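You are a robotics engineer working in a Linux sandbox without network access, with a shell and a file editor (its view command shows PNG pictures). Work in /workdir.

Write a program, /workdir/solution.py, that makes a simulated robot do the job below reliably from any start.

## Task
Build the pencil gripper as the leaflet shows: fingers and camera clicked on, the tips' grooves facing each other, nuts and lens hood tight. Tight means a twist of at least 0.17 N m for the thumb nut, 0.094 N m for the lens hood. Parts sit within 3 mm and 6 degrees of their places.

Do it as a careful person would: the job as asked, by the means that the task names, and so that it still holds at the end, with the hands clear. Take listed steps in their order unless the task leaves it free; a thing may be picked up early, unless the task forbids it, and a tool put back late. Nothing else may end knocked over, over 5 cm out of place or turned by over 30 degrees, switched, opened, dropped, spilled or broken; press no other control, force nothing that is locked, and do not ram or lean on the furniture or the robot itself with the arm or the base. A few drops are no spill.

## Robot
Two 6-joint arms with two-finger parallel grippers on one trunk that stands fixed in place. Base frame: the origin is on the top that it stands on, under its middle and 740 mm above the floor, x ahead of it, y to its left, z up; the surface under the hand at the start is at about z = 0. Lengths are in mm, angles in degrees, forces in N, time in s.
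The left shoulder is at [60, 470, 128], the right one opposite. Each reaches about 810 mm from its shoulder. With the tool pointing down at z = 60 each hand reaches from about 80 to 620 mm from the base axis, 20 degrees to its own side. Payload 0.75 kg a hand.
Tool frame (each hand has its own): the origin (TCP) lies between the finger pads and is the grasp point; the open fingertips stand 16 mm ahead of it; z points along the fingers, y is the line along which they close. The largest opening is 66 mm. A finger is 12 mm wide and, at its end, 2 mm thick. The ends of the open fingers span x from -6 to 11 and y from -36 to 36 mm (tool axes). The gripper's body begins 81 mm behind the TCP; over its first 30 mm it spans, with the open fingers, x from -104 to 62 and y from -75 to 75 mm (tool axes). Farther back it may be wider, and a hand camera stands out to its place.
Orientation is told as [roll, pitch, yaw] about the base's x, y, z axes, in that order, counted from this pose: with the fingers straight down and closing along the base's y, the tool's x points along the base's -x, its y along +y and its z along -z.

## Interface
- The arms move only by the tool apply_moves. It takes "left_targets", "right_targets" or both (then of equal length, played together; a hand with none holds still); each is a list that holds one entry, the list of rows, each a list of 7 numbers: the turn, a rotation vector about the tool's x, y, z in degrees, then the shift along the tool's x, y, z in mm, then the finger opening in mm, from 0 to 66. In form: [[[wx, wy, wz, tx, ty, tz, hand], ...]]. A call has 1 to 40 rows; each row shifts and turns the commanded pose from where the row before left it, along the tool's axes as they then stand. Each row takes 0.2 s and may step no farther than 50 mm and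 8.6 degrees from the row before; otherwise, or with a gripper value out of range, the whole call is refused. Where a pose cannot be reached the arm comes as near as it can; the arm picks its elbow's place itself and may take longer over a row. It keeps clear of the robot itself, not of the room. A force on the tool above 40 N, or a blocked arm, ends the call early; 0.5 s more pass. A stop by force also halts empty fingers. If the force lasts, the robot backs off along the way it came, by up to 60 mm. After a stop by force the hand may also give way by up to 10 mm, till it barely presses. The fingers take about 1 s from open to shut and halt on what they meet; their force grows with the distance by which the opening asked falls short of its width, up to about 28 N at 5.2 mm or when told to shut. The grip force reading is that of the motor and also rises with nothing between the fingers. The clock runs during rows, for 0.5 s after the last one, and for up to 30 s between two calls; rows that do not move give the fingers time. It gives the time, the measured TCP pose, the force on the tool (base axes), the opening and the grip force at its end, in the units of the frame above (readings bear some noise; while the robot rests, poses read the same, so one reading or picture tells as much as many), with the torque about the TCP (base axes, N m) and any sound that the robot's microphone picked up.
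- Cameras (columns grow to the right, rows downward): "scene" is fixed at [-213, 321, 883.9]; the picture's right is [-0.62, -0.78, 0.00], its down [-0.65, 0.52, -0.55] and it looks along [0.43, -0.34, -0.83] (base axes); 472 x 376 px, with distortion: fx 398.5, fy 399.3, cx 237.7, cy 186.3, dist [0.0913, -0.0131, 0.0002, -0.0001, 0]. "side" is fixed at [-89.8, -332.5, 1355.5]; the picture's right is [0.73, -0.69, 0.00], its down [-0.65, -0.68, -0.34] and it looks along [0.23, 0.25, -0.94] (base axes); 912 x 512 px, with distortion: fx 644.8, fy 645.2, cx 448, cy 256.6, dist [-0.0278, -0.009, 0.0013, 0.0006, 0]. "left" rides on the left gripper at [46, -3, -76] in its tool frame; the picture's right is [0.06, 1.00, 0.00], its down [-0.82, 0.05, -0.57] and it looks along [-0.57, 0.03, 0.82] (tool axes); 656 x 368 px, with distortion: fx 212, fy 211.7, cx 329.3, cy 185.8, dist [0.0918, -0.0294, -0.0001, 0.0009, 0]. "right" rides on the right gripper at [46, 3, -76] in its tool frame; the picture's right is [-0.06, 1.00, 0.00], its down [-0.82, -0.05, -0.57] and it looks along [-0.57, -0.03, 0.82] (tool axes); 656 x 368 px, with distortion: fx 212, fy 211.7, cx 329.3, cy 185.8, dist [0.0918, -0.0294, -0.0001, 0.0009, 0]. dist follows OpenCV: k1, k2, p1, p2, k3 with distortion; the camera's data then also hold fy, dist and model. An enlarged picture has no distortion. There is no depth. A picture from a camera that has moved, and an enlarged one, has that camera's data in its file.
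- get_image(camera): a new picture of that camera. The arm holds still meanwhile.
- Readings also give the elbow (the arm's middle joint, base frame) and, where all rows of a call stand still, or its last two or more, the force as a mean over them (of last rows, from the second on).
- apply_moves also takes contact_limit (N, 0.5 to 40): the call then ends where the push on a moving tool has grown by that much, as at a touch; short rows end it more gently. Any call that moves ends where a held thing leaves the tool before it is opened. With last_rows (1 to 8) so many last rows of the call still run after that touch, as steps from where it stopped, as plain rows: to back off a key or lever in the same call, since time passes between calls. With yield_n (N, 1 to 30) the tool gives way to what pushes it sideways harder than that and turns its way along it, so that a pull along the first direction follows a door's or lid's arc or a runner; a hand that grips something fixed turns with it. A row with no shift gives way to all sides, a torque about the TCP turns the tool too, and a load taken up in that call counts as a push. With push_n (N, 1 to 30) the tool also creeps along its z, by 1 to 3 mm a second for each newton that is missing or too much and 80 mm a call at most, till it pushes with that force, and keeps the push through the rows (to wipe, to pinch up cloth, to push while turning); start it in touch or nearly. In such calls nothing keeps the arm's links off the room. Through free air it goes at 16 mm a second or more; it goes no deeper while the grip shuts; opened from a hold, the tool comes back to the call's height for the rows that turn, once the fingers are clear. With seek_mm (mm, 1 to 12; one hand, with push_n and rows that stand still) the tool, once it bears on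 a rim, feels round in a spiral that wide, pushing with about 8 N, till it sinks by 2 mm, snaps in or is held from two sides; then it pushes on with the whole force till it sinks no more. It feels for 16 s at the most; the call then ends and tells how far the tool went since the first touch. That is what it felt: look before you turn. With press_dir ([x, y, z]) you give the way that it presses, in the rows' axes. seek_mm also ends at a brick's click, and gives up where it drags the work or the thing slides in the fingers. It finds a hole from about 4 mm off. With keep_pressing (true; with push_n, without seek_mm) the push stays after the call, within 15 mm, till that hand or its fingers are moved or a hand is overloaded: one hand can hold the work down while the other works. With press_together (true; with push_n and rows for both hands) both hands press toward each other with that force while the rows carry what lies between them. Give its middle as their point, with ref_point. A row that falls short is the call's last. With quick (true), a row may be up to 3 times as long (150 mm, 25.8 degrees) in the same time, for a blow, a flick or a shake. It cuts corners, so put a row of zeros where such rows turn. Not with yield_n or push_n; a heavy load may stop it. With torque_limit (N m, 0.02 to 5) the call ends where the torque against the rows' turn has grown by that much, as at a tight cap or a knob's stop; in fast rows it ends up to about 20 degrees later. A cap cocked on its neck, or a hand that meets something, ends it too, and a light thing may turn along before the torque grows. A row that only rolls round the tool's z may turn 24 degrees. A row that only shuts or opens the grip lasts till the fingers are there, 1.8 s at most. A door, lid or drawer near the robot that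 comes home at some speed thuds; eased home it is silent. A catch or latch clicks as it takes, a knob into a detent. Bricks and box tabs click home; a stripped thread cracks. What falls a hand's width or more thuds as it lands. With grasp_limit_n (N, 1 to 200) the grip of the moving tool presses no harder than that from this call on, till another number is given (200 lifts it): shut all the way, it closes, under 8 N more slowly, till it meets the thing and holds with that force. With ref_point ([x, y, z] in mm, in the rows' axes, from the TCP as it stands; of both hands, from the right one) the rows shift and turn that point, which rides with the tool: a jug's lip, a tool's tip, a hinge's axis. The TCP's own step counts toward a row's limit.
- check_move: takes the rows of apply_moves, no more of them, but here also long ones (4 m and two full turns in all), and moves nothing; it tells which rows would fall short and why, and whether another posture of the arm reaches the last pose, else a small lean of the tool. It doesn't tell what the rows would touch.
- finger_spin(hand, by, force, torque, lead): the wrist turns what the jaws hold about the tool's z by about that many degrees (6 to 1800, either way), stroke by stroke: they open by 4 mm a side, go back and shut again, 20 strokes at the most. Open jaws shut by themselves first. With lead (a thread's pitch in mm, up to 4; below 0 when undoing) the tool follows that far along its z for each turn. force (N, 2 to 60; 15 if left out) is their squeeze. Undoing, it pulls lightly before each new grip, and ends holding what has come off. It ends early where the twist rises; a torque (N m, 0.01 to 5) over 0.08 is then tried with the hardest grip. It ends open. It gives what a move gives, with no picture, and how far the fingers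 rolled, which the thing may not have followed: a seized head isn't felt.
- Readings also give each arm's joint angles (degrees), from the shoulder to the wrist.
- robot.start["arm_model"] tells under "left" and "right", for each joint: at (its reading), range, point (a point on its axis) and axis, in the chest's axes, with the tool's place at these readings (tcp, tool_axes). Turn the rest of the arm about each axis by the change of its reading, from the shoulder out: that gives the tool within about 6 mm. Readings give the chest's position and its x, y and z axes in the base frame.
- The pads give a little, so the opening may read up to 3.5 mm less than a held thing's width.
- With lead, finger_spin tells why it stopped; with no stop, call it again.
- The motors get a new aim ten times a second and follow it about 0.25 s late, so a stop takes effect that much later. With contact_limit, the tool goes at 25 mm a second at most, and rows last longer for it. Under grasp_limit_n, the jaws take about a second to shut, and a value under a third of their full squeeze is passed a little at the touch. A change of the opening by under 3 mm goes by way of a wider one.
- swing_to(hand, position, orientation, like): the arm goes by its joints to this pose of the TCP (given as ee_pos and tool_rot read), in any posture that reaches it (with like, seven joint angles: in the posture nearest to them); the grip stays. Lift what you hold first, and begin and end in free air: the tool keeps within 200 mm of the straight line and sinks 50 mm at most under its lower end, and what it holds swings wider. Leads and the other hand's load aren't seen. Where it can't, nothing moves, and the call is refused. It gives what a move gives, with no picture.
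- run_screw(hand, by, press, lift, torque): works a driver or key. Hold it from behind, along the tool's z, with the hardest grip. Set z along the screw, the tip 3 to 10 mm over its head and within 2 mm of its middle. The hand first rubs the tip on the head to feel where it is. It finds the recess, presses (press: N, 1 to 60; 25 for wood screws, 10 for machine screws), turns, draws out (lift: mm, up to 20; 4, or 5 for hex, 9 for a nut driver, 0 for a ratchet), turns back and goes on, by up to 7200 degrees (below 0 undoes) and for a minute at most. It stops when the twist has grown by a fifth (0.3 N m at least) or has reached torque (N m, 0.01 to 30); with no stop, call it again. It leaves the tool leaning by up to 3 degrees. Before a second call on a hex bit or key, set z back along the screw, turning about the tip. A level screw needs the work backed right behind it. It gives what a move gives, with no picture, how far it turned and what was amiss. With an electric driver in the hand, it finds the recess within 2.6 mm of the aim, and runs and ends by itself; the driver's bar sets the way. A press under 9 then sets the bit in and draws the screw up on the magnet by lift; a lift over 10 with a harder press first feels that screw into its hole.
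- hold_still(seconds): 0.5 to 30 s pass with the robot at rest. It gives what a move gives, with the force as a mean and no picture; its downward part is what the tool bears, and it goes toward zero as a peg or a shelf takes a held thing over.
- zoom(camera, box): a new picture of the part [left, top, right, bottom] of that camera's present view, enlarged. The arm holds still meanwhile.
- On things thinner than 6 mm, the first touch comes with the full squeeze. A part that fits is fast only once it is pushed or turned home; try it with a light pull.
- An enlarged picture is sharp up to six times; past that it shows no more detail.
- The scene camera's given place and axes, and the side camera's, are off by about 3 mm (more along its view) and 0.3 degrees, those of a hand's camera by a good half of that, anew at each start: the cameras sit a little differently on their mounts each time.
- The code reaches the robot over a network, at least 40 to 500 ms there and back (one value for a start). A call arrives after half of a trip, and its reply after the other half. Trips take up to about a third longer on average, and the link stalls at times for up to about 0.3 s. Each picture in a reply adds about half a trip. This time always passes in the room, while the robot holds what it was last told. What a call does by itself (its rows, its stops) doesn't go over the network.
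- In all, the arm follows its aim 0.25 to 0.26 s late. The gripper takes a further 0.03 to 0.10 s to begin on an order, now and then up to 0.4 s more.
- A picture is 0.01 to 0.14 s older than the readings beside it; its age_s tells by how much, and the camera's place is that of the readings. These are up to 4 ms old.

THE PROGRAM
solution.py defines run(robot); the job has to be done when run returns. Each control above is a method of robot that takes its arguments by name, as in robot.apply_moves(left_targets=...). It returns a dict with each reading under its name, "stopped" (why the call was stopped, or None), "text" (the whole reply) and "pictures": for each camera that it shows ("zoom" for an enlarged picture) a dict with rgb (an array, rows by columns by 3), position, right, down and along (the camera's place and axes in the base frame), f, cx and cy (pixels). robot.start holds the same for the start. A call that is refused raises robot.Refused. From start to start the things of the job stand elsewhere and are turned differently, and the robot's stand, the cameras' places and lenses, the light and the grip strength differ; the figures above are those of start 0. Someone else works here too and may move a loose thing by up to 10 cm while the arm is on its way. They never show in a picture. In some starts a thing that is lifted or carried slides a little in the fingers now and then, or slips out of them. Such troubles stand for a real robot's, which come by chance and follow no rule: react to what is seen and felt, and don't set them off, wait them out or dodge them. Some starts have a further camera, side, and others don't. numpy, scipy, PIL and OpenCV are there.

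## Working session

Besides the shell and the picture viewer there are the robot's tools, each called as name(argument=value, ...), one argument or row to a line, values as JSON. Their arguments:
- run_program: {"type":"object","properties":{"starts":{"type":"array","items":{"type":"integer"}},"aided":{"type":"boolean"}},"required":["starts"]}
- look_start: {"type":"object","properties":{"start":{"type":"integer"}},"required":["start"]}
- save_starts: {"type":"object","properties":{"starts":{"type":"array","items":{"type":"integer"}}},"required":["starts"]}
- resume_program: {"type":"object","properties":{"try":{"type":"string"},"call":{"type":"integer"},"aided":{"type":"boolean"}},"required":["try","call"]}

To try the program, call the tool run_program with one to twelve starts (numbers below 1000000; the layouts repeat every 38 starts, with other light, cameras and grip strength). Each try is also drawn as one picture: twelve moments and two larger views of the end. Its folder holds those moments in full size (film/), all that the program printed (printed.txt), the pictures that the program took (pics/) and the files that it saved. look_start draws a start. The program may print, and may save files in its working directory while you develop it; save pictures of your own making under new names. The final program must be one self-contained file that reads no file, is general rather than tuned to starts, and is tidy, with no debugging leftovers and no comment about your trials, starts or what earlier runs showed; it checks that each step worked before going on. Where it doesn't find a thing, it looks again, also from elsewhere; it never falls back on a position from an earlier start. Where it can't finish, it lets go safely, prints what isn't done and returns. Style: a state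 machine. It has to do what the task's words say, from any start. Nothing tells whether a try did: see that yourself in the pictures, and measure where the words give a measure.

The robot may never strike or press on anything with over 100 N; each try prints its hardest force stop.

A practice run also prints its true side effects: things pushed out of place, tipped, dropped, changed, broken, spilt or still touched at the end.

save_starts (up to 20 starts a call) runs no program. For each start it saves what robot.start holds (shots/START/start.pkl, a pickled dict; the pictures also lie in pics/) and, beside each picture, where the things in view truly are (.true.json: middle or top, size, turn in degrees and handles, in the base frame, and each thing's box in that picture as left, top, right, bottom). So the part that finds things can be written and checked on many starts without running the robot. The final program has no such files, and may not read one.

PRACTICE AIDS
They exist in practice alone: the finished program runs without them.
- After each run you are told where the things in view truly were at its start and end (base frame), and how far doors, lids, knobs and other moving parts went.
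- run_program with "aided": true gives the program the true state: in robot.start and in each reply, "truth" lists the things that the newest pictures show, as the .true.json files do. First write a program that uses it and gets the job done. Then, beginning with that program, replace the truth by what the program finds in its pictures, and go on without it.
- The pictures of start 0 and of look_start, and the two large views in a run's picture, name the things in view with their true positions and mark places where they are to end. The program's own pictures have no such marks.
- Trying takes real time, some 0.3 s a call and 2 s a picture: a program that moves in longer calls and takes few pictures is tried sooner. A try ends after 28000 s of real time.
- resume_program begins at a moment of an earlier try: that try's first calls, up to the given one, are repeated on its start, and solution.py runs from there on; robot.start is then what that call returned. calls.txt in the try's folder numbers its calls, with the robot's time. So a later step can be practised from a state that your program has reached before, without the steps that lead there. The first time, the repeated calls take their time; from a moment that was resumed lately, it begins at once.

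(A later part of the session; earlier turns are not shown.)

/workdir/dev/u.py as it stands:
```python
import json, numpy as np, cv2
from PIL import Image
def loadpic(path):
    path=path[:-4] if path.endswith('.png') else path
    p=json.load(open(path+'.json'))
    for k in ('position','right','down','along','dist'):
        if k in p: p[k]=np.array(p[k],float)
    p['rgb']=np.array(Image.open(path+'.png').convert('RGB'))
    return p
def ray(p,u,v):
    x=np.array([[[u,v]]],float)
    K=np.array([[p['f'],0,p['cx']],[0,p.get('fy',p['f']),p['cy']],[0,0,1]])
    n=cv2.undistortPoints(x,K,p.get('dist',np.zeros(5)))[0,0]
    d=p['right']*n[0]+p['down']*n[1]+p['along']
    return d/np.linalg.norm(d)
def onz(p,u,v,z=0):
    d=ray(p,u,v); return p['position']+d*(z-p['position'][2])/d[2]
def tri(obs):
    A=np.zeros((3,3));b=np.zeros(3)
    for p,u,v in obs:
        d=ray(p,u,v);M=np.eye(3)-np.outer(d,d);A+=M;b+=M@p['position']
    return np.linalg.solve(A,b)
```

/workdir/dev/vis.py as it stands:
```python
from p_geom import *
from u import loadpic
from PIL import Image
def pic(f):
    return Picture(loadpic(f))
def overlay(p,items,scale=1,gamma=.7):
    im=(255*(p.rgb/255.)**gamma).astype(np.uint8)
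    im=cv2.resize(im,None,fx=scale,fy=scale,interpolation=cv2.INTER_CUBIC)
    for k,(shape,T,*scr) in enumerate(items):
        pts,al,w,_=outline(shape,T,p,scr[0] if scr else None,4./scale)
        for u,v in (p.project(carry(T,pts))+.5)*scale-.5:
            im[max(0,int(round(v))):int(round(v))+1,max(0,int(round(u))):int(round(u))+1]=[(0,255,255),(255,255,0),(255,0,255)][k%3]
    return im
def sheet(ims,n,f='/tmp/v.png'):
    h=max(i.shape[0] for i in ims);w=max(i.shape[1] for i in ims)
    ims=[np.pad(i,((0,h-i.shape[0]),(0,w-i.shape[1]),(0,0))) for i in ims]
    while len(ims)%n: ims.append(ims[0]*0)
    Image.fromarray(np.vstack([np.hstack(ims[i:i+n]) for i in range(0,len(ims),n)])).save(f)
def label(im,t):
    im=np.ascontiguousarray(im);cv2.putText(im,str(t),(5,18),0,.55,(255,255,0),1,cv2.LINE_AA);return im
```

```bash
cd /workdir
cut -c1-230 runs/016_start0/trace.txt | sed -n 20,330p | sed 's/  */ /g'
```

```text
[18] apply r 36 [ 265.5 -448.6 283.6] lag [-0.49 -0.96 0.18 0.12 -0.23 0.1 ] F [5.5 1.3 4.1] Mz 0.04 w 66.0 g 0.0 
[18] == choose 0 cpu 3
[18] == approach 0 cpu 3
[19] apply l 1 [266.7 450.6 281.9] lag [ 0.09 -0.89 -0.27 0.01 -0.01 0.03] F [ 0.3 -1.1 -1. ] Mz 0.0 w 66.0 g 0.0 
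[20] apply l 30 [349.8 162.4 75.1] lag [ 0.03 -0.17 -0.04 0.12 -0.07 -0.15] F [ 0.5 -0.6 3. ] Mz 0.01 w 66.0 g 0.1 
[21] fit left driver board q 0.80 n 414 f 771 moved [-1.78 -2.65 0.49 -0.08 -0.1 -0.02] 0.0s
[21] == grasp 0 cpu 4
[21] plan left driver board [347.83 167.41 5. ] cost 1.3 lean 8 w 36 open 50 44 yaw -83 
[22] apply l 4 [348. 162.5 69.4] lag [-0.03 -2.3 0.03 0.33 -0.15 -0.07] F [ 5.3 -6.9 -1. ] Mz 0.01 w 49.9 g 0.0 
[23] apply l 7 [349.7 163.5 31.7] lag [ 0.03 -0.37 0.2 -0.15 -0.2 0.26] F [ 0.5 -0.6 3.5] Mz 0.02 w 49.9 g 0.1 
[24] apply l 2 [349.1 162.9 31.8] lag [ 0.25 -2.06 -0.27 0.07 0. 0.11] F [ 3.3 -3.8 -1.6] Mz 0.02 w 49.9 g 0.1 
[25] apply l 2 [348.4 161.3 32. ] lag [-0.02 -2.08 -0.25 0.19 0.15 0.17] F [ 2.2 -3.4 -2.4] Mz 0.01 w 49.9 g 0.1 
[26] apply l 2 [348.5 162.9 32.4] lag [-0.06 -2.1 -0.24 -0.1 0.15 0.01] F [ 0.4 -0.9 -3.8] Mz -0.05 w 49.9 g 0.0 
[27] apply l 1 [349. 163.4 32.3] lag [ 0.04 -0.97 -0.28 0.18 -0.03 0.01] F [ 0.9 -0.8 0.2] Mz 0.04 w 49.9 g 0.1 
[28] apply l 3 [348.9 163. 32.5] lag [ 0.08 -0.96 -0.26 -0.03 -0. 0.18] F [ 0.5 -1.2 1.4] Mz 0.01 w 34.8 g 28.1 
[29] apply l 5 [349.3 162.9 50.7] lag [ 0.06 -2.34 -0.6 0.27 0.29 -0.3 ] F [ 0.8 -1.3 -4.7] h 23.2 Mz -0.03 w 34.8 g 28.0 
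[29] == carry 0 cpu 4
[30] apply l 40 [281.6 -59.6 117.6] lag [ 1.51 1.19 6.01 0.74 -8.98 12.55] F [-5.3 13.6 -3. ] h 90.0 Mz -0.01 w 34.8 g 28.3 
[31] apply l 11 [270.2 -73.6 69.4] lag [ 0.16 -0.5 -0.17 0.07 0.13 -0.02] F [ 0.5 -0.5 1.3] h 41.9 Mz -0.01 w 34.8 g 28.2 
[32] fit left driver board q 0.84 n 255 f 320 moved [ 0.53 -0.2 -0.05 0.06 0.31 0.04] 0.1s
[32] fit left base q 0.80 n 521 f 320 moved [ 0.11 0.01 0.29 0.11 0.1 -0. ] 0.0s
[32] == align 0 cpu 4
[33] apply l 2 [271.7 -74.8 68.2] lag [ 0.21 -2.14 0.55 -0.21 -0.64 0.34] F [ 3.4 -6.8 0.7] h 40.7 Mz -0.02 w 34.8 g 28.5 
[34] apply l 2 [270.6 -74.4 60.8] lag [ 0.03 -0.24 -0.68 0.16 0.38 -0. ] F [-3.2 10.9 0.3] h 33.3 Mz -0.01 w 34.8 g 28.1 
[35] apply l 2 [271.3 -74.3 58. ] lag [-0.04 -2.65 -0.65 -0.01 0.5 -0.02] F [ 4. -11.2 -2. ] h 30.4 Mz 0.01 w 34.8 g 27.7 
[36] apply l 2 [271. -74.4 58.6] lag [ 0.01 -2.97 -0.27 0.35 0.4 -0.01] F [ 5.5 -12.5 -3.1] h 31.1 Mz 0.02 w 34.8 g 27.4 
[37] apply l 2 [270.7 -74.3 59.1] lag [ 0.02 -3.09 -0.27 0. 0.38 -0. ] F [ 0.5 -4.5 -5.5] h 31.6 Mz 0.0 w 34.8 g 27.3 
[38] apply l 2 [270.9 -74.5 63. ] lag [ 0.04 -2.67 -0.6 0.04 0.28 0.11] F [ 3. -8.9 -1.8] h 35.4 Mz -0.01 w 34.8 g 27.8 
[39] apply l 2 [270.8 -74.6 63.3] lag [ 0.05 -2.87 -0.26 -0.03 0.01 -0.02] F [ 3.7 -8.2 -0.9] h 35.8 Mz -0.05 w 34.8 g 28.3 
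[40] apply l 2 [270.5 -74.3 64.1] lag [ 0.02 -2.9 -0.21 0.04 -0.19 -0.03] F [ 2.4 -2.3 -4. ] h 36.6 Mz -0.02 w 34.8 g 28.4 
[41] apply l 2 [271.2 -74.3 65.7] lag [ 0.04 -2.85 -0.29 -0.1 0.03 -0.04] F [ 4.7 -11.7 -1.3] h 38.2 Mz 0.01 w 34.8 g 28.0 
[42] apply l 2 [270.2 -74.7 66.3] lag [ 0.03 -2.84 -0.26 0.06 -0.01 -0.03] F [ 3.9 -9.9 -1.8] h 38.8 Mz -0.01 w 34.8 g 28.5 
[43] apply l 2 [271. -74.6 64.9] lag [ 0.07 -1.34 -0.69 -0.27 0.11 0.01] F [ 0.4 -3.1 1.6] h 37.4 Mz -0.04 w 34.8 g 27.6 
[44] fit left driver board q 0.72 n 301 f 854 moved [-0.29 -0.02 -0.2 0.17 0.62 -0.03] 0.1s
[44] fit left base q 0.67 n 407 f 854 moved [ 0.33 0.18 0.52 0.09 -0.2 -0.08] 0.1s
[45] apply l 2 [270.9 -74.3 66.1] lag [ 0.04 -2.79 -0.34 0. 0.37 -0.19] F [ 5.1 -13.3 -0.9] h 38.5 Mz 0.01 w 34.8 g 27.8 
[46] fit left driver board q 0.80 n 332 f 850 moved [ 0.5 0.04 0.29 0.16 -1.35 0.05] 0.1s
[46] fit left base q 0.70 n 418 f 850 moved [ 0.18 0.16 0.41 0.08 -0.05 -0.06] 0.1s
[47] apply l 2 [271.2 -74.8 64.5] lag [ 0.02 -1.38 -0.65 0.08 0.28 0.04] F [ 4.4 -8.5 0.9] h 37.1 Mz 0.0 w 34.8 g 28.6 
[48] apply l 2 [270.4 -73.4 64.4] lag [ 0.03 -2.95 -0.3 -0.02 -0.01 -0.01] F [ 1.4 -3.1 -3.3] h 37.0 Mz -0.03 w 34.8 g 28.2 
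[49] apply l 2 [270.4 -73.8 66.4] lag [ 0.03 -2.95 -0.01 -0.06 -0.59 -0.01] F [ 0.9 -3.5 -2.1] h 39.0 Mz -0.05 w 34.8 g 28.2 
[50] apply l 2 [271.4 -75.3 65.8] lag [ 0.05 -1.44 -0.46 0.05 0.21 -0.02] F [-1.4 0.7 -0.7] h 38.5 Mz 0.02 w 34.8 g 28.4 
[51] apply l 2 [271.1 -74.3 63.5] lag [ 0.05 -1.44 -0.74 -0.01 0.63 -0.01] F [ 4.1 -9.2 1.9] h 36.1 Mz -0.05 w 34.8 g 28.3 
[52] apply l 2 [269.7 -74.1 65.7] lag [ 0.03 -2.81 -0.5 -0.07 0.12 -0.09] F [ 1.8 -6.3 -2.6] h 38.3 Mz -0.01 w 34.8 g 28.3 
[53] apply l 2 [271.2 -72.9 63.5] lag [ 0.05 -1.38 -0.77 0.04 0.1 -0.02] F [ 0.9 -0.4 -0.5] h 36.1 Mz 0.02 w 34.8 g 27.8 
[54] apply l 2 [270.5 -73.7 67.2] lag [ 0.01 -2.53 -0.66 0.18 0.11 -0.01] F [ 5.7 -15.9 -0.6] h 39.9 Mz 0.04 w 34.8 g 28.2 
[55] apply l 2 [270.3 -73.7 64.9] lag [ 0.05 0.15 -0.8 -0.09 0.34 0. ] F [ 0.2 -0.4 2.9] h 37.5 Mz 0.01 w 34.8 g 28.4 
[56] apply l 2 [270.7 -73.2 66.8] lag [ 0.01 -2.57 -0.41 0.23 -0.05 -0.05] F [ 5.1 -14.5 -0.6] h 39.5 Mz -0.02 w 34.8 g 28.2 
[57] apply l 2 [270.1 -73.3 62.6] lag [ 0.02 0.13 -1.07 0.11 0.65 -0.04] F [ 0.3 -2.2 2.6] h 35.3 Mz -0.03 w 34.8 g 27.8 
[58] apply l 2 [270.6 -73.2 63. ] lag [ 0.02 -2.97 -0.26 0.2 0.05 -0.11] F [ 3.3 -7.8 -2.4] h 35.6 Mz 0.01 w 34.8 g 28.5 
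[59] apply l 2 [270.7 -73.3 65.3] lag [ 0.03 -2.81 -0.32 0.24 0.02 0.01] F [ 4. -11.6 -1.5] h 38.0 Mz 0.01 w 34.8 g 27.6 
[60] apply l 2 [270.3 -73.1 63.7] lag [ 0.04 -1.35 -0.61 0.17 0.2 -0.03] F [ 2.5 -6.5 1.4] h 36.4 Mz -0.02 w 34.8 g 28.4 
[61] fit left driver board q 0.78 n 335 f 860 moved [ 0.08 -0.02 0.12 -0.1 -0.07 -0.01] 0.1s
[61] fit left base q 0.65 n 426 f 860 moved [ 0.3 -0.03 0.31 0. -0.04 -0.01] 0.1s
[62] apply l 2 [270.1 -72.8 63.3] lag [ 0.03 0.3 -1.61 0.03 0.82 -0.01] F [-4.2 13.1 0.5] h 36.1 Mz 0.03 w 34.8 g 27.9 
[63] apply l 2 [270.1 -73.6 66.2] lag [ 0. -2.47 -0.89 0.03 0.38 -0.04] F [ 4.9 -12.8 -0.5] h 39.0 Mz -0.01 w 34.8 g 27.8 
[64] apply l 2 [269.6 -73.1 62.6] lag [-0.08 0.08 -0.81 0.26 0.34 -0.17] F [-0.6 0.1 3.1] h 35.4 Mz -0.03 w 34.8 g 27.8 
[65] apply l 2 [269.9 -73.3 62.2] lag [-0.04 -2.87 -0.65 0.06 0.34 -0.14] F [ 2.9 -7.7 -3.8] h 35.0 Mz 0.0 w 34.8 g 28.3 
[66] apply l 2 [269.9 -73.7 62. ] lag [ 0.03 -0.1 -1.18 0.06 0.65 -0. ] F [-5.2 12. -0.5] h 34.7 Mz -0.01 w 34.8 g 27.3 
[67] apply l 2 [270.1 -74.3 65.5] lag [ 0.03 -2.81 -0.34 0.04 0.07 -0.02] F [ 4. -8.6 -1.7] h 38.3 Mz -0.02 w 34.8 g 28.1 
[68] apply l 2 [269.6 -73.8 65.8] lag [ 0.04 -1.32 -0.42 -0.05 -0.13 0. ] F [ 0.1 0.6 -0.3] h 38.6 Mz -0.01 w 34.8 g 28.1 
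[69] apply l 2 [269.7 -73.8 65.9] lag [-0.17 -1.36 -0.41 0.06 -0.23 -0.01] F [-0.1 0.6 0.1] h 38.7 Mz 0.02 w 34.8 g 27.8 
[70] apply l 2 [270.4 -74.5 67.5] lag [-0.15 -1.37 -0.11 0.07 -0.44 0.06] F [-3.5 8.8 -3. ] h 40.2 Mz 0.03 w 34.8 g 28.0 
[71] apply l 2 [270.2 -74.3 62.4] lag [ 0.04 -0.31 -0.4 -0.06 -0.22 -0.02] F [-2.4 7.4 0.7] h 35.1 Mz 0.01 w 34.8 g 28.4 
[72] apply l 2 [270.7 -74.2 65.4] lag [ 0.01 -2.89 -0.32 0.08 0.02 -0.01] F [ 3.4 -9.4 -2.6] h 38.1 Mz -0.02 w 34.8 g 28.2 
[73] apply l 2 [270.9 -75.5 64.2] lag [ 0.02 -1.42 -0.75 0.17 0.41 -0.01] F [ 3.2 -8.5 1.1] h 37.0 Mz -0.02 w 34.8 g 28.0 
[74] apply l 2 [270. -73.8 65.7] lag [ 0.02 -2.79 -0.47 0.01 0.33 -0. ] F [ 4.6 -11.8 -1.3] h 38.5 Mz 0.02 w 34.8 g 27.9 
[75] apply l 2 [269.9 -75.2 64.6] lag [ 0.01 -1.4 -0.77 -0.05 0.48 -0.05] F [ 4.3 -10. 1.2] h 37.4 Mz -0.03 w 34.8 g 27.8 
[76] fit left driver board q 0.80 n 323 f 859 moved [-0.02 0.02 0.1 -0. -0.23 -0.01] 0.1s
[76] fit left base q 0.66 n 395 f 859 moved [ 0.08 -0.11 0.1 -0.01 -0.01 0.01] 0.1s
[76] == insert 0 cpu 6
[76] part vs seat [-1.19 0.45 9.42 -0.81 0.5 0.24] in hand [ 1.55 -0.09 0.69 0.29 -0.89 0.03]
[77] apply l 4 [270. -73.9 60. ] lag [ 0.04 0.1 -0.72 0.16 0.41 -0.01] F [ 1.3 -1.7 3.3] h 32.8 Mz 0.0 w 34.8 g 27.7 
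[78] apply l 6 [270.9 -74.2 55.1] lag [-0.14 0.26 -1.21 0.18 0.29 -0.4 ] F [0.2 0.5 4.6] h 28.0 Mz -0.03 w 34.8 g 27.8 
[79] apply l 5 [270.9 -74.3 55. ] lag [ 0.02 0.38 -0.55 0.07 0.16 -0.22] F [ 2.7 -5.3 13.7] h 27.9 Mz -0.01 w 34.8 g 27.8 
[79] == press 0 cpu 6
[79] part vs seat [-0.16 -0.07 -0.14 -0.11 0.3 -0.01] in hand [ 1.55 -0.09 0.69 0.29 -0.89 0.03]
[80] apply l 5 [271. -74.3 55.1] lag [ 0.03 0.39 -1.1 0.07 0.3 -0. ] F [-3.4 9.8 4.8] h 27.9 Mz -0.08 w 34.8 g 28.2 
[81] apply l 7 [271. -74.1 55. ] lag [ 0.1 0.78 -0.17 -0.11 0.19 -0.05] F [ 0.4 1.2 12.1] h 27.9 Mz -0.06 w 34.8 g 28.2 
[82] apply l 8 [271.1 -74.3 55. ] lag [ 0.23 0.85 -0.28 -0.1 -0.35 -0.18] F [-0.6 4.8 13.6] h 27.9 Mz 0.03 w 34.8 g 28.1 
[82] == release 0 cpu 6
[82] part vs seat [-0.29 -0.26 -0.12 -0.12 0.55 -0.01] in hand [ 1.55 -0.09 0.69 0.29 -0.89 0.03]
[83] apply l 1 [271.1 -74.1 55.1] lag [ 0.02 -1.33 -0.63 0.09 0.49 -0.21] F [ 5.9 -14.1 4.6] h 27.9 Mz 0.01 w 34.8 g 28.0 
[84] apply l 3 [270.4 -73.5 54.1] lag [-0.02 -1.27 -0.89 0.1 0.55 -0.29] F [ 3.9 -8.7 1.2] h 27.0 Mz -0.02 w 43.9 g 0.0 
[85] apply l 8 [270.3 -72.6 97.5] lag [-0.03 -2.31 -1.27 0.2 0.47 -0.02] F [-0.2 0.8 -5.1] Mz -0.01 w 43.9 g 0.1 
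[85] == verify 1 cpu 6
[86] apply l 1 [269.8 -71.6 112.5] lag [ 0.02 -2.38 -1.75 0.06 0.86 -0.08] F [-0.4 -1.7 -2.9] Mz -0.03 w 43.9 g 0.0 
[87] apply l 4 [269.6 -72.2 113.3] lag [ 0.02 0.15 -1.25 -0.05 0.54 -0.2 ] F [-0.4 1.3 1.7] Mz 0.04 w 65.8 g 0.1 
[88] fit left base q 0.69 n 704 f 992 moved [-0.07 0.19 -0.33 0.11 -0.03 0.13] 0.0s
[88] fit left driver board q 0.80 n 223 f 992 moved [ 0.11 0.11 -0.16 -0.21 -5.07 -0.02] 0.1s
[88] MOUNTED driver board [ 0.06 0.1 -0.18 -0.21 -4.93 -0.02] base [270.93 -50.3 -0. ] -89.70
[88] calib left [-0.93 -0.07 0.03 1.71 1.79 -2.17] [ 2.01 -0.11 0.56 -0.01 0.14 0.08] [-1.78 0.52 2.78 -0.01 0.03 -0.11] [ 0. 0.03 0.07 -0.02 -0.01 0.01]
[88] == choose 1 cpu 6
[88] == approach 1 cpu 6
[89] apply l 20 [268.5 -69.7 294.3] lag [-0.13 -2.23 -0.59 0.12 0.04 -0.44] F [ 5.4 -16.1 8. ] Mz 0.01 w 65.8 g 0.0 
[90] apply l 40 [484.5 226.1 73.6] lag [ 0.08 0.09 -0.35 0.25 -0.01 -0.19] F [0.8 0. 3.3] Mz -0.01 w 65.8 g 0.1 
[91] apply l 2 [484.4 225.9 73.1] lag [ 0.05 0.06 -0.41 0.24 0.09 -0.2 ] F [ 0.8 -0.2 2.9] Mz -0.03 w 65.8 g 0.0 
[92] fit left motor q 0.70 n 277 f 771 moved [ 0.62 -3.04 -2.47 0.2 -0.38 0.15] 0.1s
[92] == grasp 1 cpu 7
[92] plan left motor [487.43 219.61 -0.01] cost 1.0 lean 8 w 29.8 open 43.8 37.8 yaw 111 
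[93] apply l 4 [484.1 225.1 68.1] lag [-0.13 -0.15 -0.08 0.09 0.07 -0.16] F [ 0.7 -0.6 3.1] Mz -0.02 w 43.9 g 0.1 
[94] apply l 7 [483.1 225.8 30. ] lag [ 0.2 -0.12 -0.14 0.14 -0.12 -0.2 ] F [ 1.1 -0.7 3.3] Mz 0.02 w 43.9 g 0.1 
[95] apply l 2 [484.3 224.9 30. ] lag [-0.02 -1.39 -0.53 0.08 -0.01 -0. ] F [ 2.4 0.1 -1.6] Mz 0.03 w 43.9 g 0.1 
[96] apply l 2 [484.4 224.8 30.2] lag [ 0.03 -1.45 -0.37 0.08 -0.29 -0.02] F [-1.2 1.2 -2.2] Mz 0.04 w 43.9 g 0.0 
[97] apply l 2 [484.5 224.7 30.5] lag [ 0.01 -1.41 -0.41 0.08 -0.33 -0.02] F [-3. 1.1 -2.4] Mz 0.0 w 43.9 g 0.0 
[98] apply l 2 [485.5 224.2 30.4] lag [ 0.05 -0.03 -0.4 -0.01 -0.14 0.07] F [1.8 0.1 2.9] Mz -0.02 w 43.9 g 0.1 
[99] apply l 1 [484. 224.6 29.7] lag [ 0.03 -1.43 -0.54 -0.03 -0.07 0.11] F [ 4.8 -2.6 -0.8] Mz 0.01 w 43.9 g 0.1 
[100] apply l 3 [484.1 224.8 29.4] lag [ 0.04 -1.38 -0.71 -0.03 0.2 0.28] F [ 5.8 -3.8 -0.3] Mz 0.04 w 29.4 g 28.2 
[101] apply l 5 [483.6 224.3 52.5] lag [-0.01 -2.47 -0.92 -0.1 0.18 0.12] F [ 0.4 -0.6 -5.8] h 23.1 Mz 0.03 w 29.4 g 27.8 
[101] == carry 1 cpu 7
[102] apply l 40 [269.9 -43.1 314.4] lag [ 0.35 4.05 37.31 0.03 -25.95 -1.79] F [-4.3 11. -9.1] h 287.6 Mz 0.02 w 29.4 g 28.0 
[103] apply l 22 [269. -43.6 72.3] lag [ 0.13 -0.05 -0.58 0.15 0.27 -0.21] F [ 0.8 -1.4 1.6] h 43.0 Mz -0.03 w 29.4 g 27.8 
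[104] fit left motor q 0.72 n 200 f 212 moved [-0.56 -0.42 0.5 0.16 0.81 0.09] 0.1s
[104] fit left base q 0.78 n 298 f 212 moved [-0. -0.05 -0.27 0.05 0.11 0.15] 0.0s
[104] == align 1 cpu 7
[105] apply l 3 [269.9 -45.7 64. ] lag [-0.3 -0.34 -0.79 0.53 -0.39 -0.5 ] F [-4.5 10.2 -1. ] h 35.0 Mz -0.01 w 29.4 g 28.0 
[106] apply l 2 [270.8 -46.5 65.9] lag [ 0.08 -2.63 -0.55 0.06 0.15 0.07] F [ 4.4 -11.1 -2.7] h 37.0 Mz 0.02 w 29.4 g 27.8 
[107] apply l 2 [269.3 -44.1 61.5] lag [ 0.03 -0.34 -0.49 0.1 0.04 0.02] F [-3.5 10. -1.5] h 32.5 Mz -0.02 w 29.4 g 27.9 
[108] apply l 2 [270. -45. 64.6] lag [ 0.01 -2.73 -0.45 0.16 -0.3 -0.03] F [ 2.9 -6.6 -4. ] h 35.6 Mz -0.02 w 29.4 g 27.9 
[109] apply l 2 [270.5 -45.5 64.4] lag [ 0.02 -1.43 -0.5 0.14 -0.11 -0.02] F [ 2.5 -3.2 -0.6] h 35.5 Mz -0.04 w 29.4 g 28.1 
[110] apply l 2 [270.5 -45.5 64.5] lag [ 0.01 -1.44 -0.42 0.29 -0.21 -0.02] F [ 2.8 -4.1 -0.9] h 35.6 Mz 0.0 w 29.4 g 27.9 
[111] apply l 2 [270.4 -45.6 64.5] lag [ 0.01 -1.45 -0.42 0.32 -0.24 -0.02] F [ 1.4 -3.6 -0.5] h 35.6 Mz -0.02 w 29.4 g 28.1 
[112] apply l 2 [270.5 -45.9 64.3] lag [ 0.01 -1.47 -0.41 0.35 -0.16 -0.02] F [ 0.9 -1.7 -0.8] h 35.4 Mz 0.03 w 29.4 g 27.9 
[113] fit left motor q 0.64 n 241 f 440 moved [-0.61 0.62 0.42 0.53 0.37 0.3 ] 0.1s
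[113] fit left base q 0.80 n 467 f 440 moved [-0.19 0.15 0.05 0.12 0.09 0.06] 0.1s
[114] apply l 2 [268.6 -44.7 64.4] lag [ 0. -1.43 -0.41 0.1 -0.03 -0.17] F [-1.8 3.3 -2.5] h 35.8 Mz -0.01 w 29.4 g 28.3 
[115] apply l 2 [269. -45.7 64.4] lag [-0.23 -1.44 -0.45 0.09 -0.13 -0.14] F [ 1.2 -4.2 -1.4] h 35.9 Mz -0.02 w 29.4 g 27.9 
[116] apply l 2 [270. -45.3 64. ] lag [-0.15 -1.42 -0.56 0.09 0.17 -0.3 ] F [ 0.9 -2. -2.6] h 35.5 Mz -0.01 w 29.4 g 28.4 
[117] fit left motor q 0.71 n 235 f 436 moved [ 0.08 -0.81 -0.7 -0.25 -0.05 -0.13] 0.0s
[117] fit left base q 0.80 n 483 f 436 moved [-0.25 0.04 0.12 0.08 0.08 0.04] 0.0s
[118] apply l 2 [269.7 -45.9 63.7] lag [ 0.02 -2.78 -0.59 0.13 0.05 -0.03] F [ 4.6 -10.2 -3.4] h 34.5 Mz 0.01 w 29.4 g 28.5 
[119] apply l 2 [269.7 -46. 64. ] lag [ 0.01 -2.85 -0.41 0.08 0.06 -0.02] F [ 4.7 -9.1 -3.8] h 34.8 Mz -0.01 w 29.4 g 28.2 
[120] fit left motor q 0.72 n 240 f 441 moved [-0.02 -0.22 -0.14 -0.23 -0.02 0.13] 0.1s
[120] fit left base q 0.79 n 490 f 441 moved [-0.06 0.17 0.01 0.1 0.1 0.02] 0.0s
[120] == insert 1 cpu 8
[120] part vs seat [0.01 0.35 6.66 0.58 0.26 0.21] in hand [-0.81 -0.08 0.55 0.09 0.98 0.36]
[121] apply l 4 [269.8 -44.9 58.5] lag [ 0.04 -0.34 -0.18 0.18 -0.29 -0.11] F [-3. 9.6 -0.4] h 29.1 Mz -0.02 w 29.4 g 28.0 
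[122] apply l 5 [269.9 -45.3 55.5] lag [ 0.02 0.32 -0.34 0.24 0.23 -0.21] F [ 1.7 -3.2 10.3] h 26.1 Mz 0.05 w 29.4 g 27.8 
[123] apply l 4 [270.1 -45.8 55.6] lag [ 0.03 -0.01 -0.83 0.23 -0.05 -0.02] F [-4.9 13.5 1.5] h 26.2 Mz 0.03 w 29.4 g 27.9 
[123] == press 1 cpu 8
[123] part vs seat [-0.34 -0.1 -1.82 0.03 0.06 -0.01] in hand [-0.81 -0.08 0.55 0.09 0.98 0.36]
[124] apply l 5 [270.2 -45.9 55.5] lag [ 0.09 0.15 0.34 0.05 -0.45 -0.03] F [ 1.8 -2.1 14.3] h 26.1 Mz 0.02 w 29.4 g 28.4 
[125] apply l 7 [270.1 -45.7 55.4] lag [ 0.28 0.51 0.24 -0.15 -0.5 -0.28] F [ 2.4 -2.4 16.2] h 26.0 Mz 0.04 w 29.4 g 27.6 
[126] apply l 8 [270.1 -45.7 55.2] lag [ 0.27 0.77 0.33 -0.13 -0.74 -0.22] F [ 0.8 0.5 17.8] h 25.8 Mz 0.1 w 29.4 g 27.9 
[126] == release 1 cpu 8
[126] part vs seat [-0.37 -0.01 -2.16 0.47 0.07 0.04] in hand [-0.81 -0.08 0.55 0.09 0.98 0.36]
[127] apply l 1 [270.1 -45.6 55.4] lag [ 0.01 -1.45 -0.42 0.1 0.04 0.01] F [-0.2 -0.9 -0.6] h 26.0 Mz -0.02 w 29.4 g 27.6 
[128] apply l 3 [270.2 -45.6 55.5] lag [ 0.02 -1.42 -0.47 0.08 0.09 -0.02] F [ 2. -5.7 0. ] h 26.1 Mz -0.01 w 37.2 g 0.0 
[129] apply l 8 [270.4 -47.3 98.3] lag [-0.02 -2.99 -0.07 -0.06 -0.36 -0.01] F [ 0.5 0.3 -4.1] Mz -0.02 w 37.2 g 0.1 
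[129] == verify 2 cpu 8
[130] apply l 1 [270.9 -47.8 115. ] lag [ 0.02 -2.85 -0.57 0.05 -0.04 0.19] F [ 1.1 -0.1 -4.7] Mz -0.02 w 37.2 g 0.1 
[131] apply l 4 [269.9 -46. 113.2] lag [-0.01 -2.3 -0.73 0.27 0.45 -0.1 ] F [ 6. -13.7 1.5] Mz -0.02 w 66.0 g 0.1 
[132] fit left base q 0.77 n 628 f 580 moved [-0.08 0.04 0.08 0.04 0.16 -0.03] 0.0s
[132] fit left motor q 0.77 n 177 f 580 moved [ 0.72 -0.98 -1.31 -0.69 -1.07 0.01] 0.0s
[132] MOUNTED motor [ 0.66 -0.9 -1.29 -0.64 -1.02 0.01] base [270.11 -51.04 0. ] -89.70
[132] calib left [-0.81 -0.55 -0.1 1.87 1.82 -2.08] [2.77 0.07 0.5 0.53 0.22 0.07] [-1.74 0.5 2.83 -0.02 0.05 -0.09] [-0.03 -0.03 -0. -0.03 0.04 0.01]
[132] == choose 2 cpu 8
[132] == approach 2 cpu 8
[133] apply l 40 [330.5 380.2 286. ] lag [-12.87 -14.74 11.08 -0.84 4.16 -31.3 ] F [ 6.1 -2.8 2.8] Mz 0.02 w 66.0 g 0.1 
[134] apply l 13 [264.1 450.5 285.6] lag [ 0.05 -1.02 0. -0.22 -0.03 -0.21] F [ 5.1 -1.4 3.4] Mz 0.01 w 66.0 g 0.0 
[135] apply r 1 [ 260.5 -450.5 284.9] lag [-0.03 -0.55 -0.25 -0.03 -0.01 -0.01] F [2.5 0. 1.7] Mz -0.01 w 66.0 g 0.0 
[136] apply r 40 [150.3 66.9 254. ] lag [ 0.19 5.27 27.26 -0.03 -20.96 0.06] F [ 1.9 14.5 6.6] Mz 0.04 w 66.0 g 0.1 
[137] apply r 16 [148.7 64.2 56.9] lag [ 0.06 -0.18 -0.51 -0.02 0.04 -0.03] F [0.3 3.7 3.4] Mz 0.02 w 66.0 g 0.0 
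[138] fit right light ring q 0.85 n 391 f 378 moved [-1.37 0.78 0.5 -0.09 -0.05 0.09] 0.1s
[138] == grasp 2 cpu 9
[138] plan right light ring [151.29 62.83 0. ] cost 0.0 lean 0 w 56 open 66.0 64 yaw 135 
[139] apply r 4 [146.4 62.8 49.7] lag [-0.28 -2.44 -0.48 -0.05 -0.05 0.02] F [ 2.1 15. 0.3] Mz 0.03 w 66.0 g 0.0 
[140] apply r 7 [149.1 64.1 16.5] lag [-0.24 -0.13 -0.1 -0.01 -0.07 -0.2 ] F [ 1. 6.7 12. ] Mz -0.03 w 65.8 g 0.0 
[141] apply r 2 [149.4 64.6 16.5] lag [ 0.01 -2.05 -0.3 0.02 -0.27 0.04] F [2.1 5.2 1.3] Mz 0.04 w 66.0 g 0.1 
[142] apply r 2 [148.7 65.3 16.8] lag [-0.03 -2.05 -0.33 0.25 0.22 -0.03] F [ 0.3 4.4 -1.5] Mz -0.02 w 66.0 g 0.0 
[143] apply r 2 [148.5 63.5 17. ] lag [-0.19 -2.14 -0.19 0. -0.15 0.1 ] F [ 0.7 2.1 -1.9] Mz -0.01 w 66.0 g 0.1 
[144] apply r 2 [150.7 65.3 17.6] lag [-0. -2.12 -0.19 0.13 -0.18 -0.16] F [ 1.2 2.8 -0.5] Mz 0.01 w 66.0 g 0.0 
[145] apply r 2 [148.6 64.3 17.9] lag [-0.03 -0.96 -0.27 0.24 -0.09 -0.2 ] F [-0.9 -6.4 0. ] Mz -0.03 w 66.0 g 0.0 
[146] apply r 1 [148.6 64.4 17.9] lag [-0. -0.99 -0.27 0.04 -0.08 -0.06] F [-0.9 -5.9 -1.6] Mz 0.0 w 66.0 g 0.1 
[147] apply r 3 [148.8 64.9 19.9] lag [-0.01 -1.05 0.22 0.11 -0.58 -0.07] F [-1.3 -9.9 -0.4] Mz 0.01 w 54.9 g 28.1 
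[148] apply r 5 [148.5 63.8 31.5] lag [-0.02 -2.92 -0.76 0.06 0.18 -0.07] F [ 0.3 -2.3 -5. ] h 11.7 Mz 0.03 w 54.9 g 27.7 
[148] == carry 2 cpu 9
[149] apply r 17 [269. -47.2 123.4] lag [-0.19 -2.55 0.24 0.07 -0.42 0.28] F [ 5.4 11.3 1. ] h 103.6 Mz -0.02 w 54.9 g 28.6 
[150] fit right light ring q 0.83 n 336 f 212 moved [ 0.46 -0.08 1.47 -0.06 0.28 -0.03] 0.1s
[150] fit right base q 0.76 n 156 f 212 moved [ 0.11 0.44 0.86 0.11 -0.06 0.16] 0.0s
[150] == align 2 cpu 9
[151] apply r 3 [270.2 -48.5 112.3] lag [-0.12 -2.36 -0.04 -0.14 -0.11 0.01] F [ 5.2 11.8 0.3] h 93.7 Mz -0.02 w 54.9 g 28.1 
[152] apply r 2 [270.1 -47.1 113. ] lag [ 0.06 -2.24 -0.33 0.18 0.05 -0.05] F [3.7 8.2 0.2] h 94.4 Mz -0.02 w 54.9 g 27.9 
[153] apply r 2 [269.2 -48.7 113.5] lag [-0.2 -2.25 -0.31 0.06 -0.18 0.07] F [-0.4 1.5 -3.6] h 94.9 Mz 0.04 w 54.9 g 27.7 
[154] apply r 2 [270. -47.6 113.8] lag [-0.23 -2.29 -0.26 0.14 -0.07 -0.08] F [2.5 7. 0.1] h 95.2 Mz 0.02 w 54.9 g 27.9 
[155] fit right light ring q 0.86 n 335 f 212 moved [-0.01 0.01 0.09 -0.02 -0.03 -0.02] 0.1s
[155] fit right base q 0.74 n 161 f 212 moved [ 0.2 -0.11 0.42 0.12 -0.03 0.09] 0.0s
[155] == insert 2 cpu 9
[155] part vs seat [ 0.62 -0.34 67.08 -0.36 -0.42 -0.04] in hand [ 0.33 -0.04 -0.53 -0.06 -0.12 -0.05]
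[156] apply r 4 [270. -48.1 105.5] lag [ 0.01 -0.18 -0.44 -0. 0.08 0.05] F [-0.8 -0.9 1.2] h 87.0 Mz -0.01 w 54.9 g 28.0 
[157] apply r 6 [269.2 -48.3 98.2] lag [-0. -0.11 0.42 0.03 -0.64 -0.08] F [1.2 1.4 8.6] h 79.6 Mz -0.01 w 54.9 g 27.3 
[158] apply r 6 [269.6 -48.6 86.4] lag [-0.02 -0.41 0.05 -0.2 -0.06 -0. ] F [2.1 3.8 3.4] h 67.9 Mz -0.05 w 54.9 g 28.2 
[159] apply r 6 [269.5 -48.5 76.5] lag [-0.07 -0.16 -0.03 -0.11 0.03 -0. ] F [1.6 2.9 3.2] h 58.0 Mz -0.03 w 54.9 g 27.9 
[160] apply r 6 [269.5 -48.4 65.4] lag [-0.08 -0.35 0.07 0.09 -0.03 -0.27] F [1.5 2.8 3.4] h 46.9 Mz -0.05 w 54.9 g 27.9 
[161] apply r 6 [269.5 -48.5 53.6] lag [-0.08 -0.7 0.52 0.12 -0.59 -0.18] F [0.4 1.2 2.9] h 35.1 Mz -0.02 w 54.9 g 28.2 
[162] apply r 6 [269.4 -47.6 45.9] lag [-0.2 -0.2 0.5 0.1 -0.52 -0.24] F [ 1.1 3.5 14.3] h 27.4 Mz -0.01 w 54.9 g 28.1 
[163] apply r 5 [269.4 -47.7 46. ] lag [-0.04 -0.96 0.7 -0.32 -1.03 -0.01] F [1.8 4.5 9.8] h 27.4 Mz 0.0 w 54.9 g 28.0 
[163] == press 2 cpu 9
[163] part vs seat [ 0.22 0.56 -0.56 0.26 0.16 -0.01] in hand [ 0.33 -0.04 -0.53 -0.06 -0.12 -0.05]
[164] apply r 5 [269.4 -47.7 45.9] lag [-0.04 0.29 0.63 -0.32 -0.94 0.15] F [-0.1 1. 18.5] h 27.3 Mz 0.0 w 54.9 g 27.8 
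[165] apply r 7 [269.5 -47.6 45.8] lag [-0.03 0.6 0.74 -0.33 -1.22 0.16] F [-1.2 -0.4 21.3] h 27.3 Mz 0.01 w 54.9 g 28.1 
[166] apply r 8 [269.5 -47.6 45.7] lag [-0.04 1.01 0.66 -0.32 -1.28 0.09] F [-2.7 -4.2 23.8] h 27.2 Mz -0.03 w 54.9 g 28.0 
[166] == release 2 cpu 9
[166] part vs seat [ 0.48 0.41 -0.8 0.03 -0.3 -0.08] in hand [ 0.33 -0.04 -0.53 -0.06 -0.12 -0.05]
[167] apply r 1 [269.5 -47.6 45.7] lag [-0.01 -1.06 -0.27 -0.01 -0.07 0.02] F [-3.4 -8. -1.1] h 27.2 Mz -0.06 w 54.9 g 28.4 
[168] apply r 3 [269.6 -46.9 46.1] lag [ 0. -1.05 -0.23 -0.1 0.06 0.03] F [-0.1 -0.5 0.6] h 27.5 Mz -0.02 w 64.0 g 0.0 
[169] apply r 8 [270.1 -46.6 83.7] lag [-0.04 -2.48 -0.73 0.13 0.2 -0.03] F [-0.1 -0.9 -5.2] Mz 0.01 w 64.0 g 0.0 
[169] == verify 3 cpu 10
[170] apply r 1 [270. -46.6 95.9] lag [-0.04 -2.33 -1.08 0.06 0.49 -0.06] F [ 0.1 -1.7 -5. ] Mz -0.03 w 64.0 g 0.0 
[171] apply r 4 [270.1 -46.5 96.8] lag [-0.04 -2.26 -0.99 0.05 0.42 -0.09] F [-0.7 -0.8 -5. ] Mz -0.03 w 64.0 g 0.1 
[172] fit right base q 0.69 n 407 f 372 moved [ 0.05 -0.06 -0.33 -0.07 -0.02 -0.04] 0.0s
[172] fit right light ring q 0.91 n 334 f 372 moved [-0.23 -0.48 0.21 -0.07 -0.05 -0.08] 0.1s
[172] MOUNTED light ring [-0.2 -0.43 0.22 -0.06 -0.05 -0.08] base [269.95 -50.71 0. ] -89.70
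[172] calib right [-0.14 -0.21 0.24 0.6 -0.39 5.72] [-1.02 -0.52 -0.5 0.04 -0.03 -0.01] [ 1.1 1.27 -0.24 -0.02 0.01 0.05] [-0.02 0.03 0.08 -0.02 -0.01 0.02]
[172] == choose 3 cpu 10
[172] == approach 3 cpu 10
[173] apply r 38 [ 267.4 -450.9 284.8] lag [-0.24 -1.21 0.36 0.09 -0.15 0.15] F [5.3 1. 4.1] Mz 0.06 w 64.0 g 0.0 
[174] apply l 1 [260.5 451.4 287.6] lag [-0.11 -1.15 -0.37 0.19 -0. -0.12] F [ 2.3 0.1 -2.1] Mz 0.0 w 66.0 g 0.1 
[175] apply l 34 [134.7 262.7 291. ] lag [ 11.88 8.74 36.36 -0.56 -42.89 -1.07] F [-2.8 0.7 -0.3] Mz 0.0 w 66.0 g 0.1 the left upper arm leant on something, up to 21 N stopped in row 18 (left hand): the arm was blocke
[175] == recover 3 cpu 10 a move was stopped
```

```bash
cd /workdir/dev && cat > ov.py <<'E'
# ov.py RUN COLS SCALE pattern... : montage of overlay jpgs (patterns match file names)
from vis import *
import glob,sys
d=glob.glob(f'../runs/{sys.argv[1]}')[0];F=[]
for p in sys.argv[4:]: F+=sorted(glob.glob(f'{d}/ov_*{p}*'))
sc=float(sys.argv[3])
sheet([label(cv2.resize(np.array(Image.open(f)),None,fx=sc,fy=sc,interpolation=cv2.INTER_AREA),f.split('/ov_')[-1][:-4]) for f in F],int(sys.argv[2]))
print(len(F))
E
python ov.py 016_start0 2 1 0092*motor 0117*motor 0132*motor 0061*board; tail -2 ../runs/016_start0/trace.txt | cut -c100-600; ls ../runs/016_start0/film
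```

```text
4
0.7 -0.3]  Mz 0.0 w 66.0 g 0.1  the left upper arm leant on something, up to 21 N stopped in row 18 (left hand): the arm was blocked (upper arm on something outside); the commanded pose is now the measured one

00_0s.png
01_24s.png
02_52s.png
03_75s.png
04_95s.png
05_112s.png
06_139s.png
07_168s.png
08_200s.png
09_236s.png
10_283s.png
11_330s.png
```

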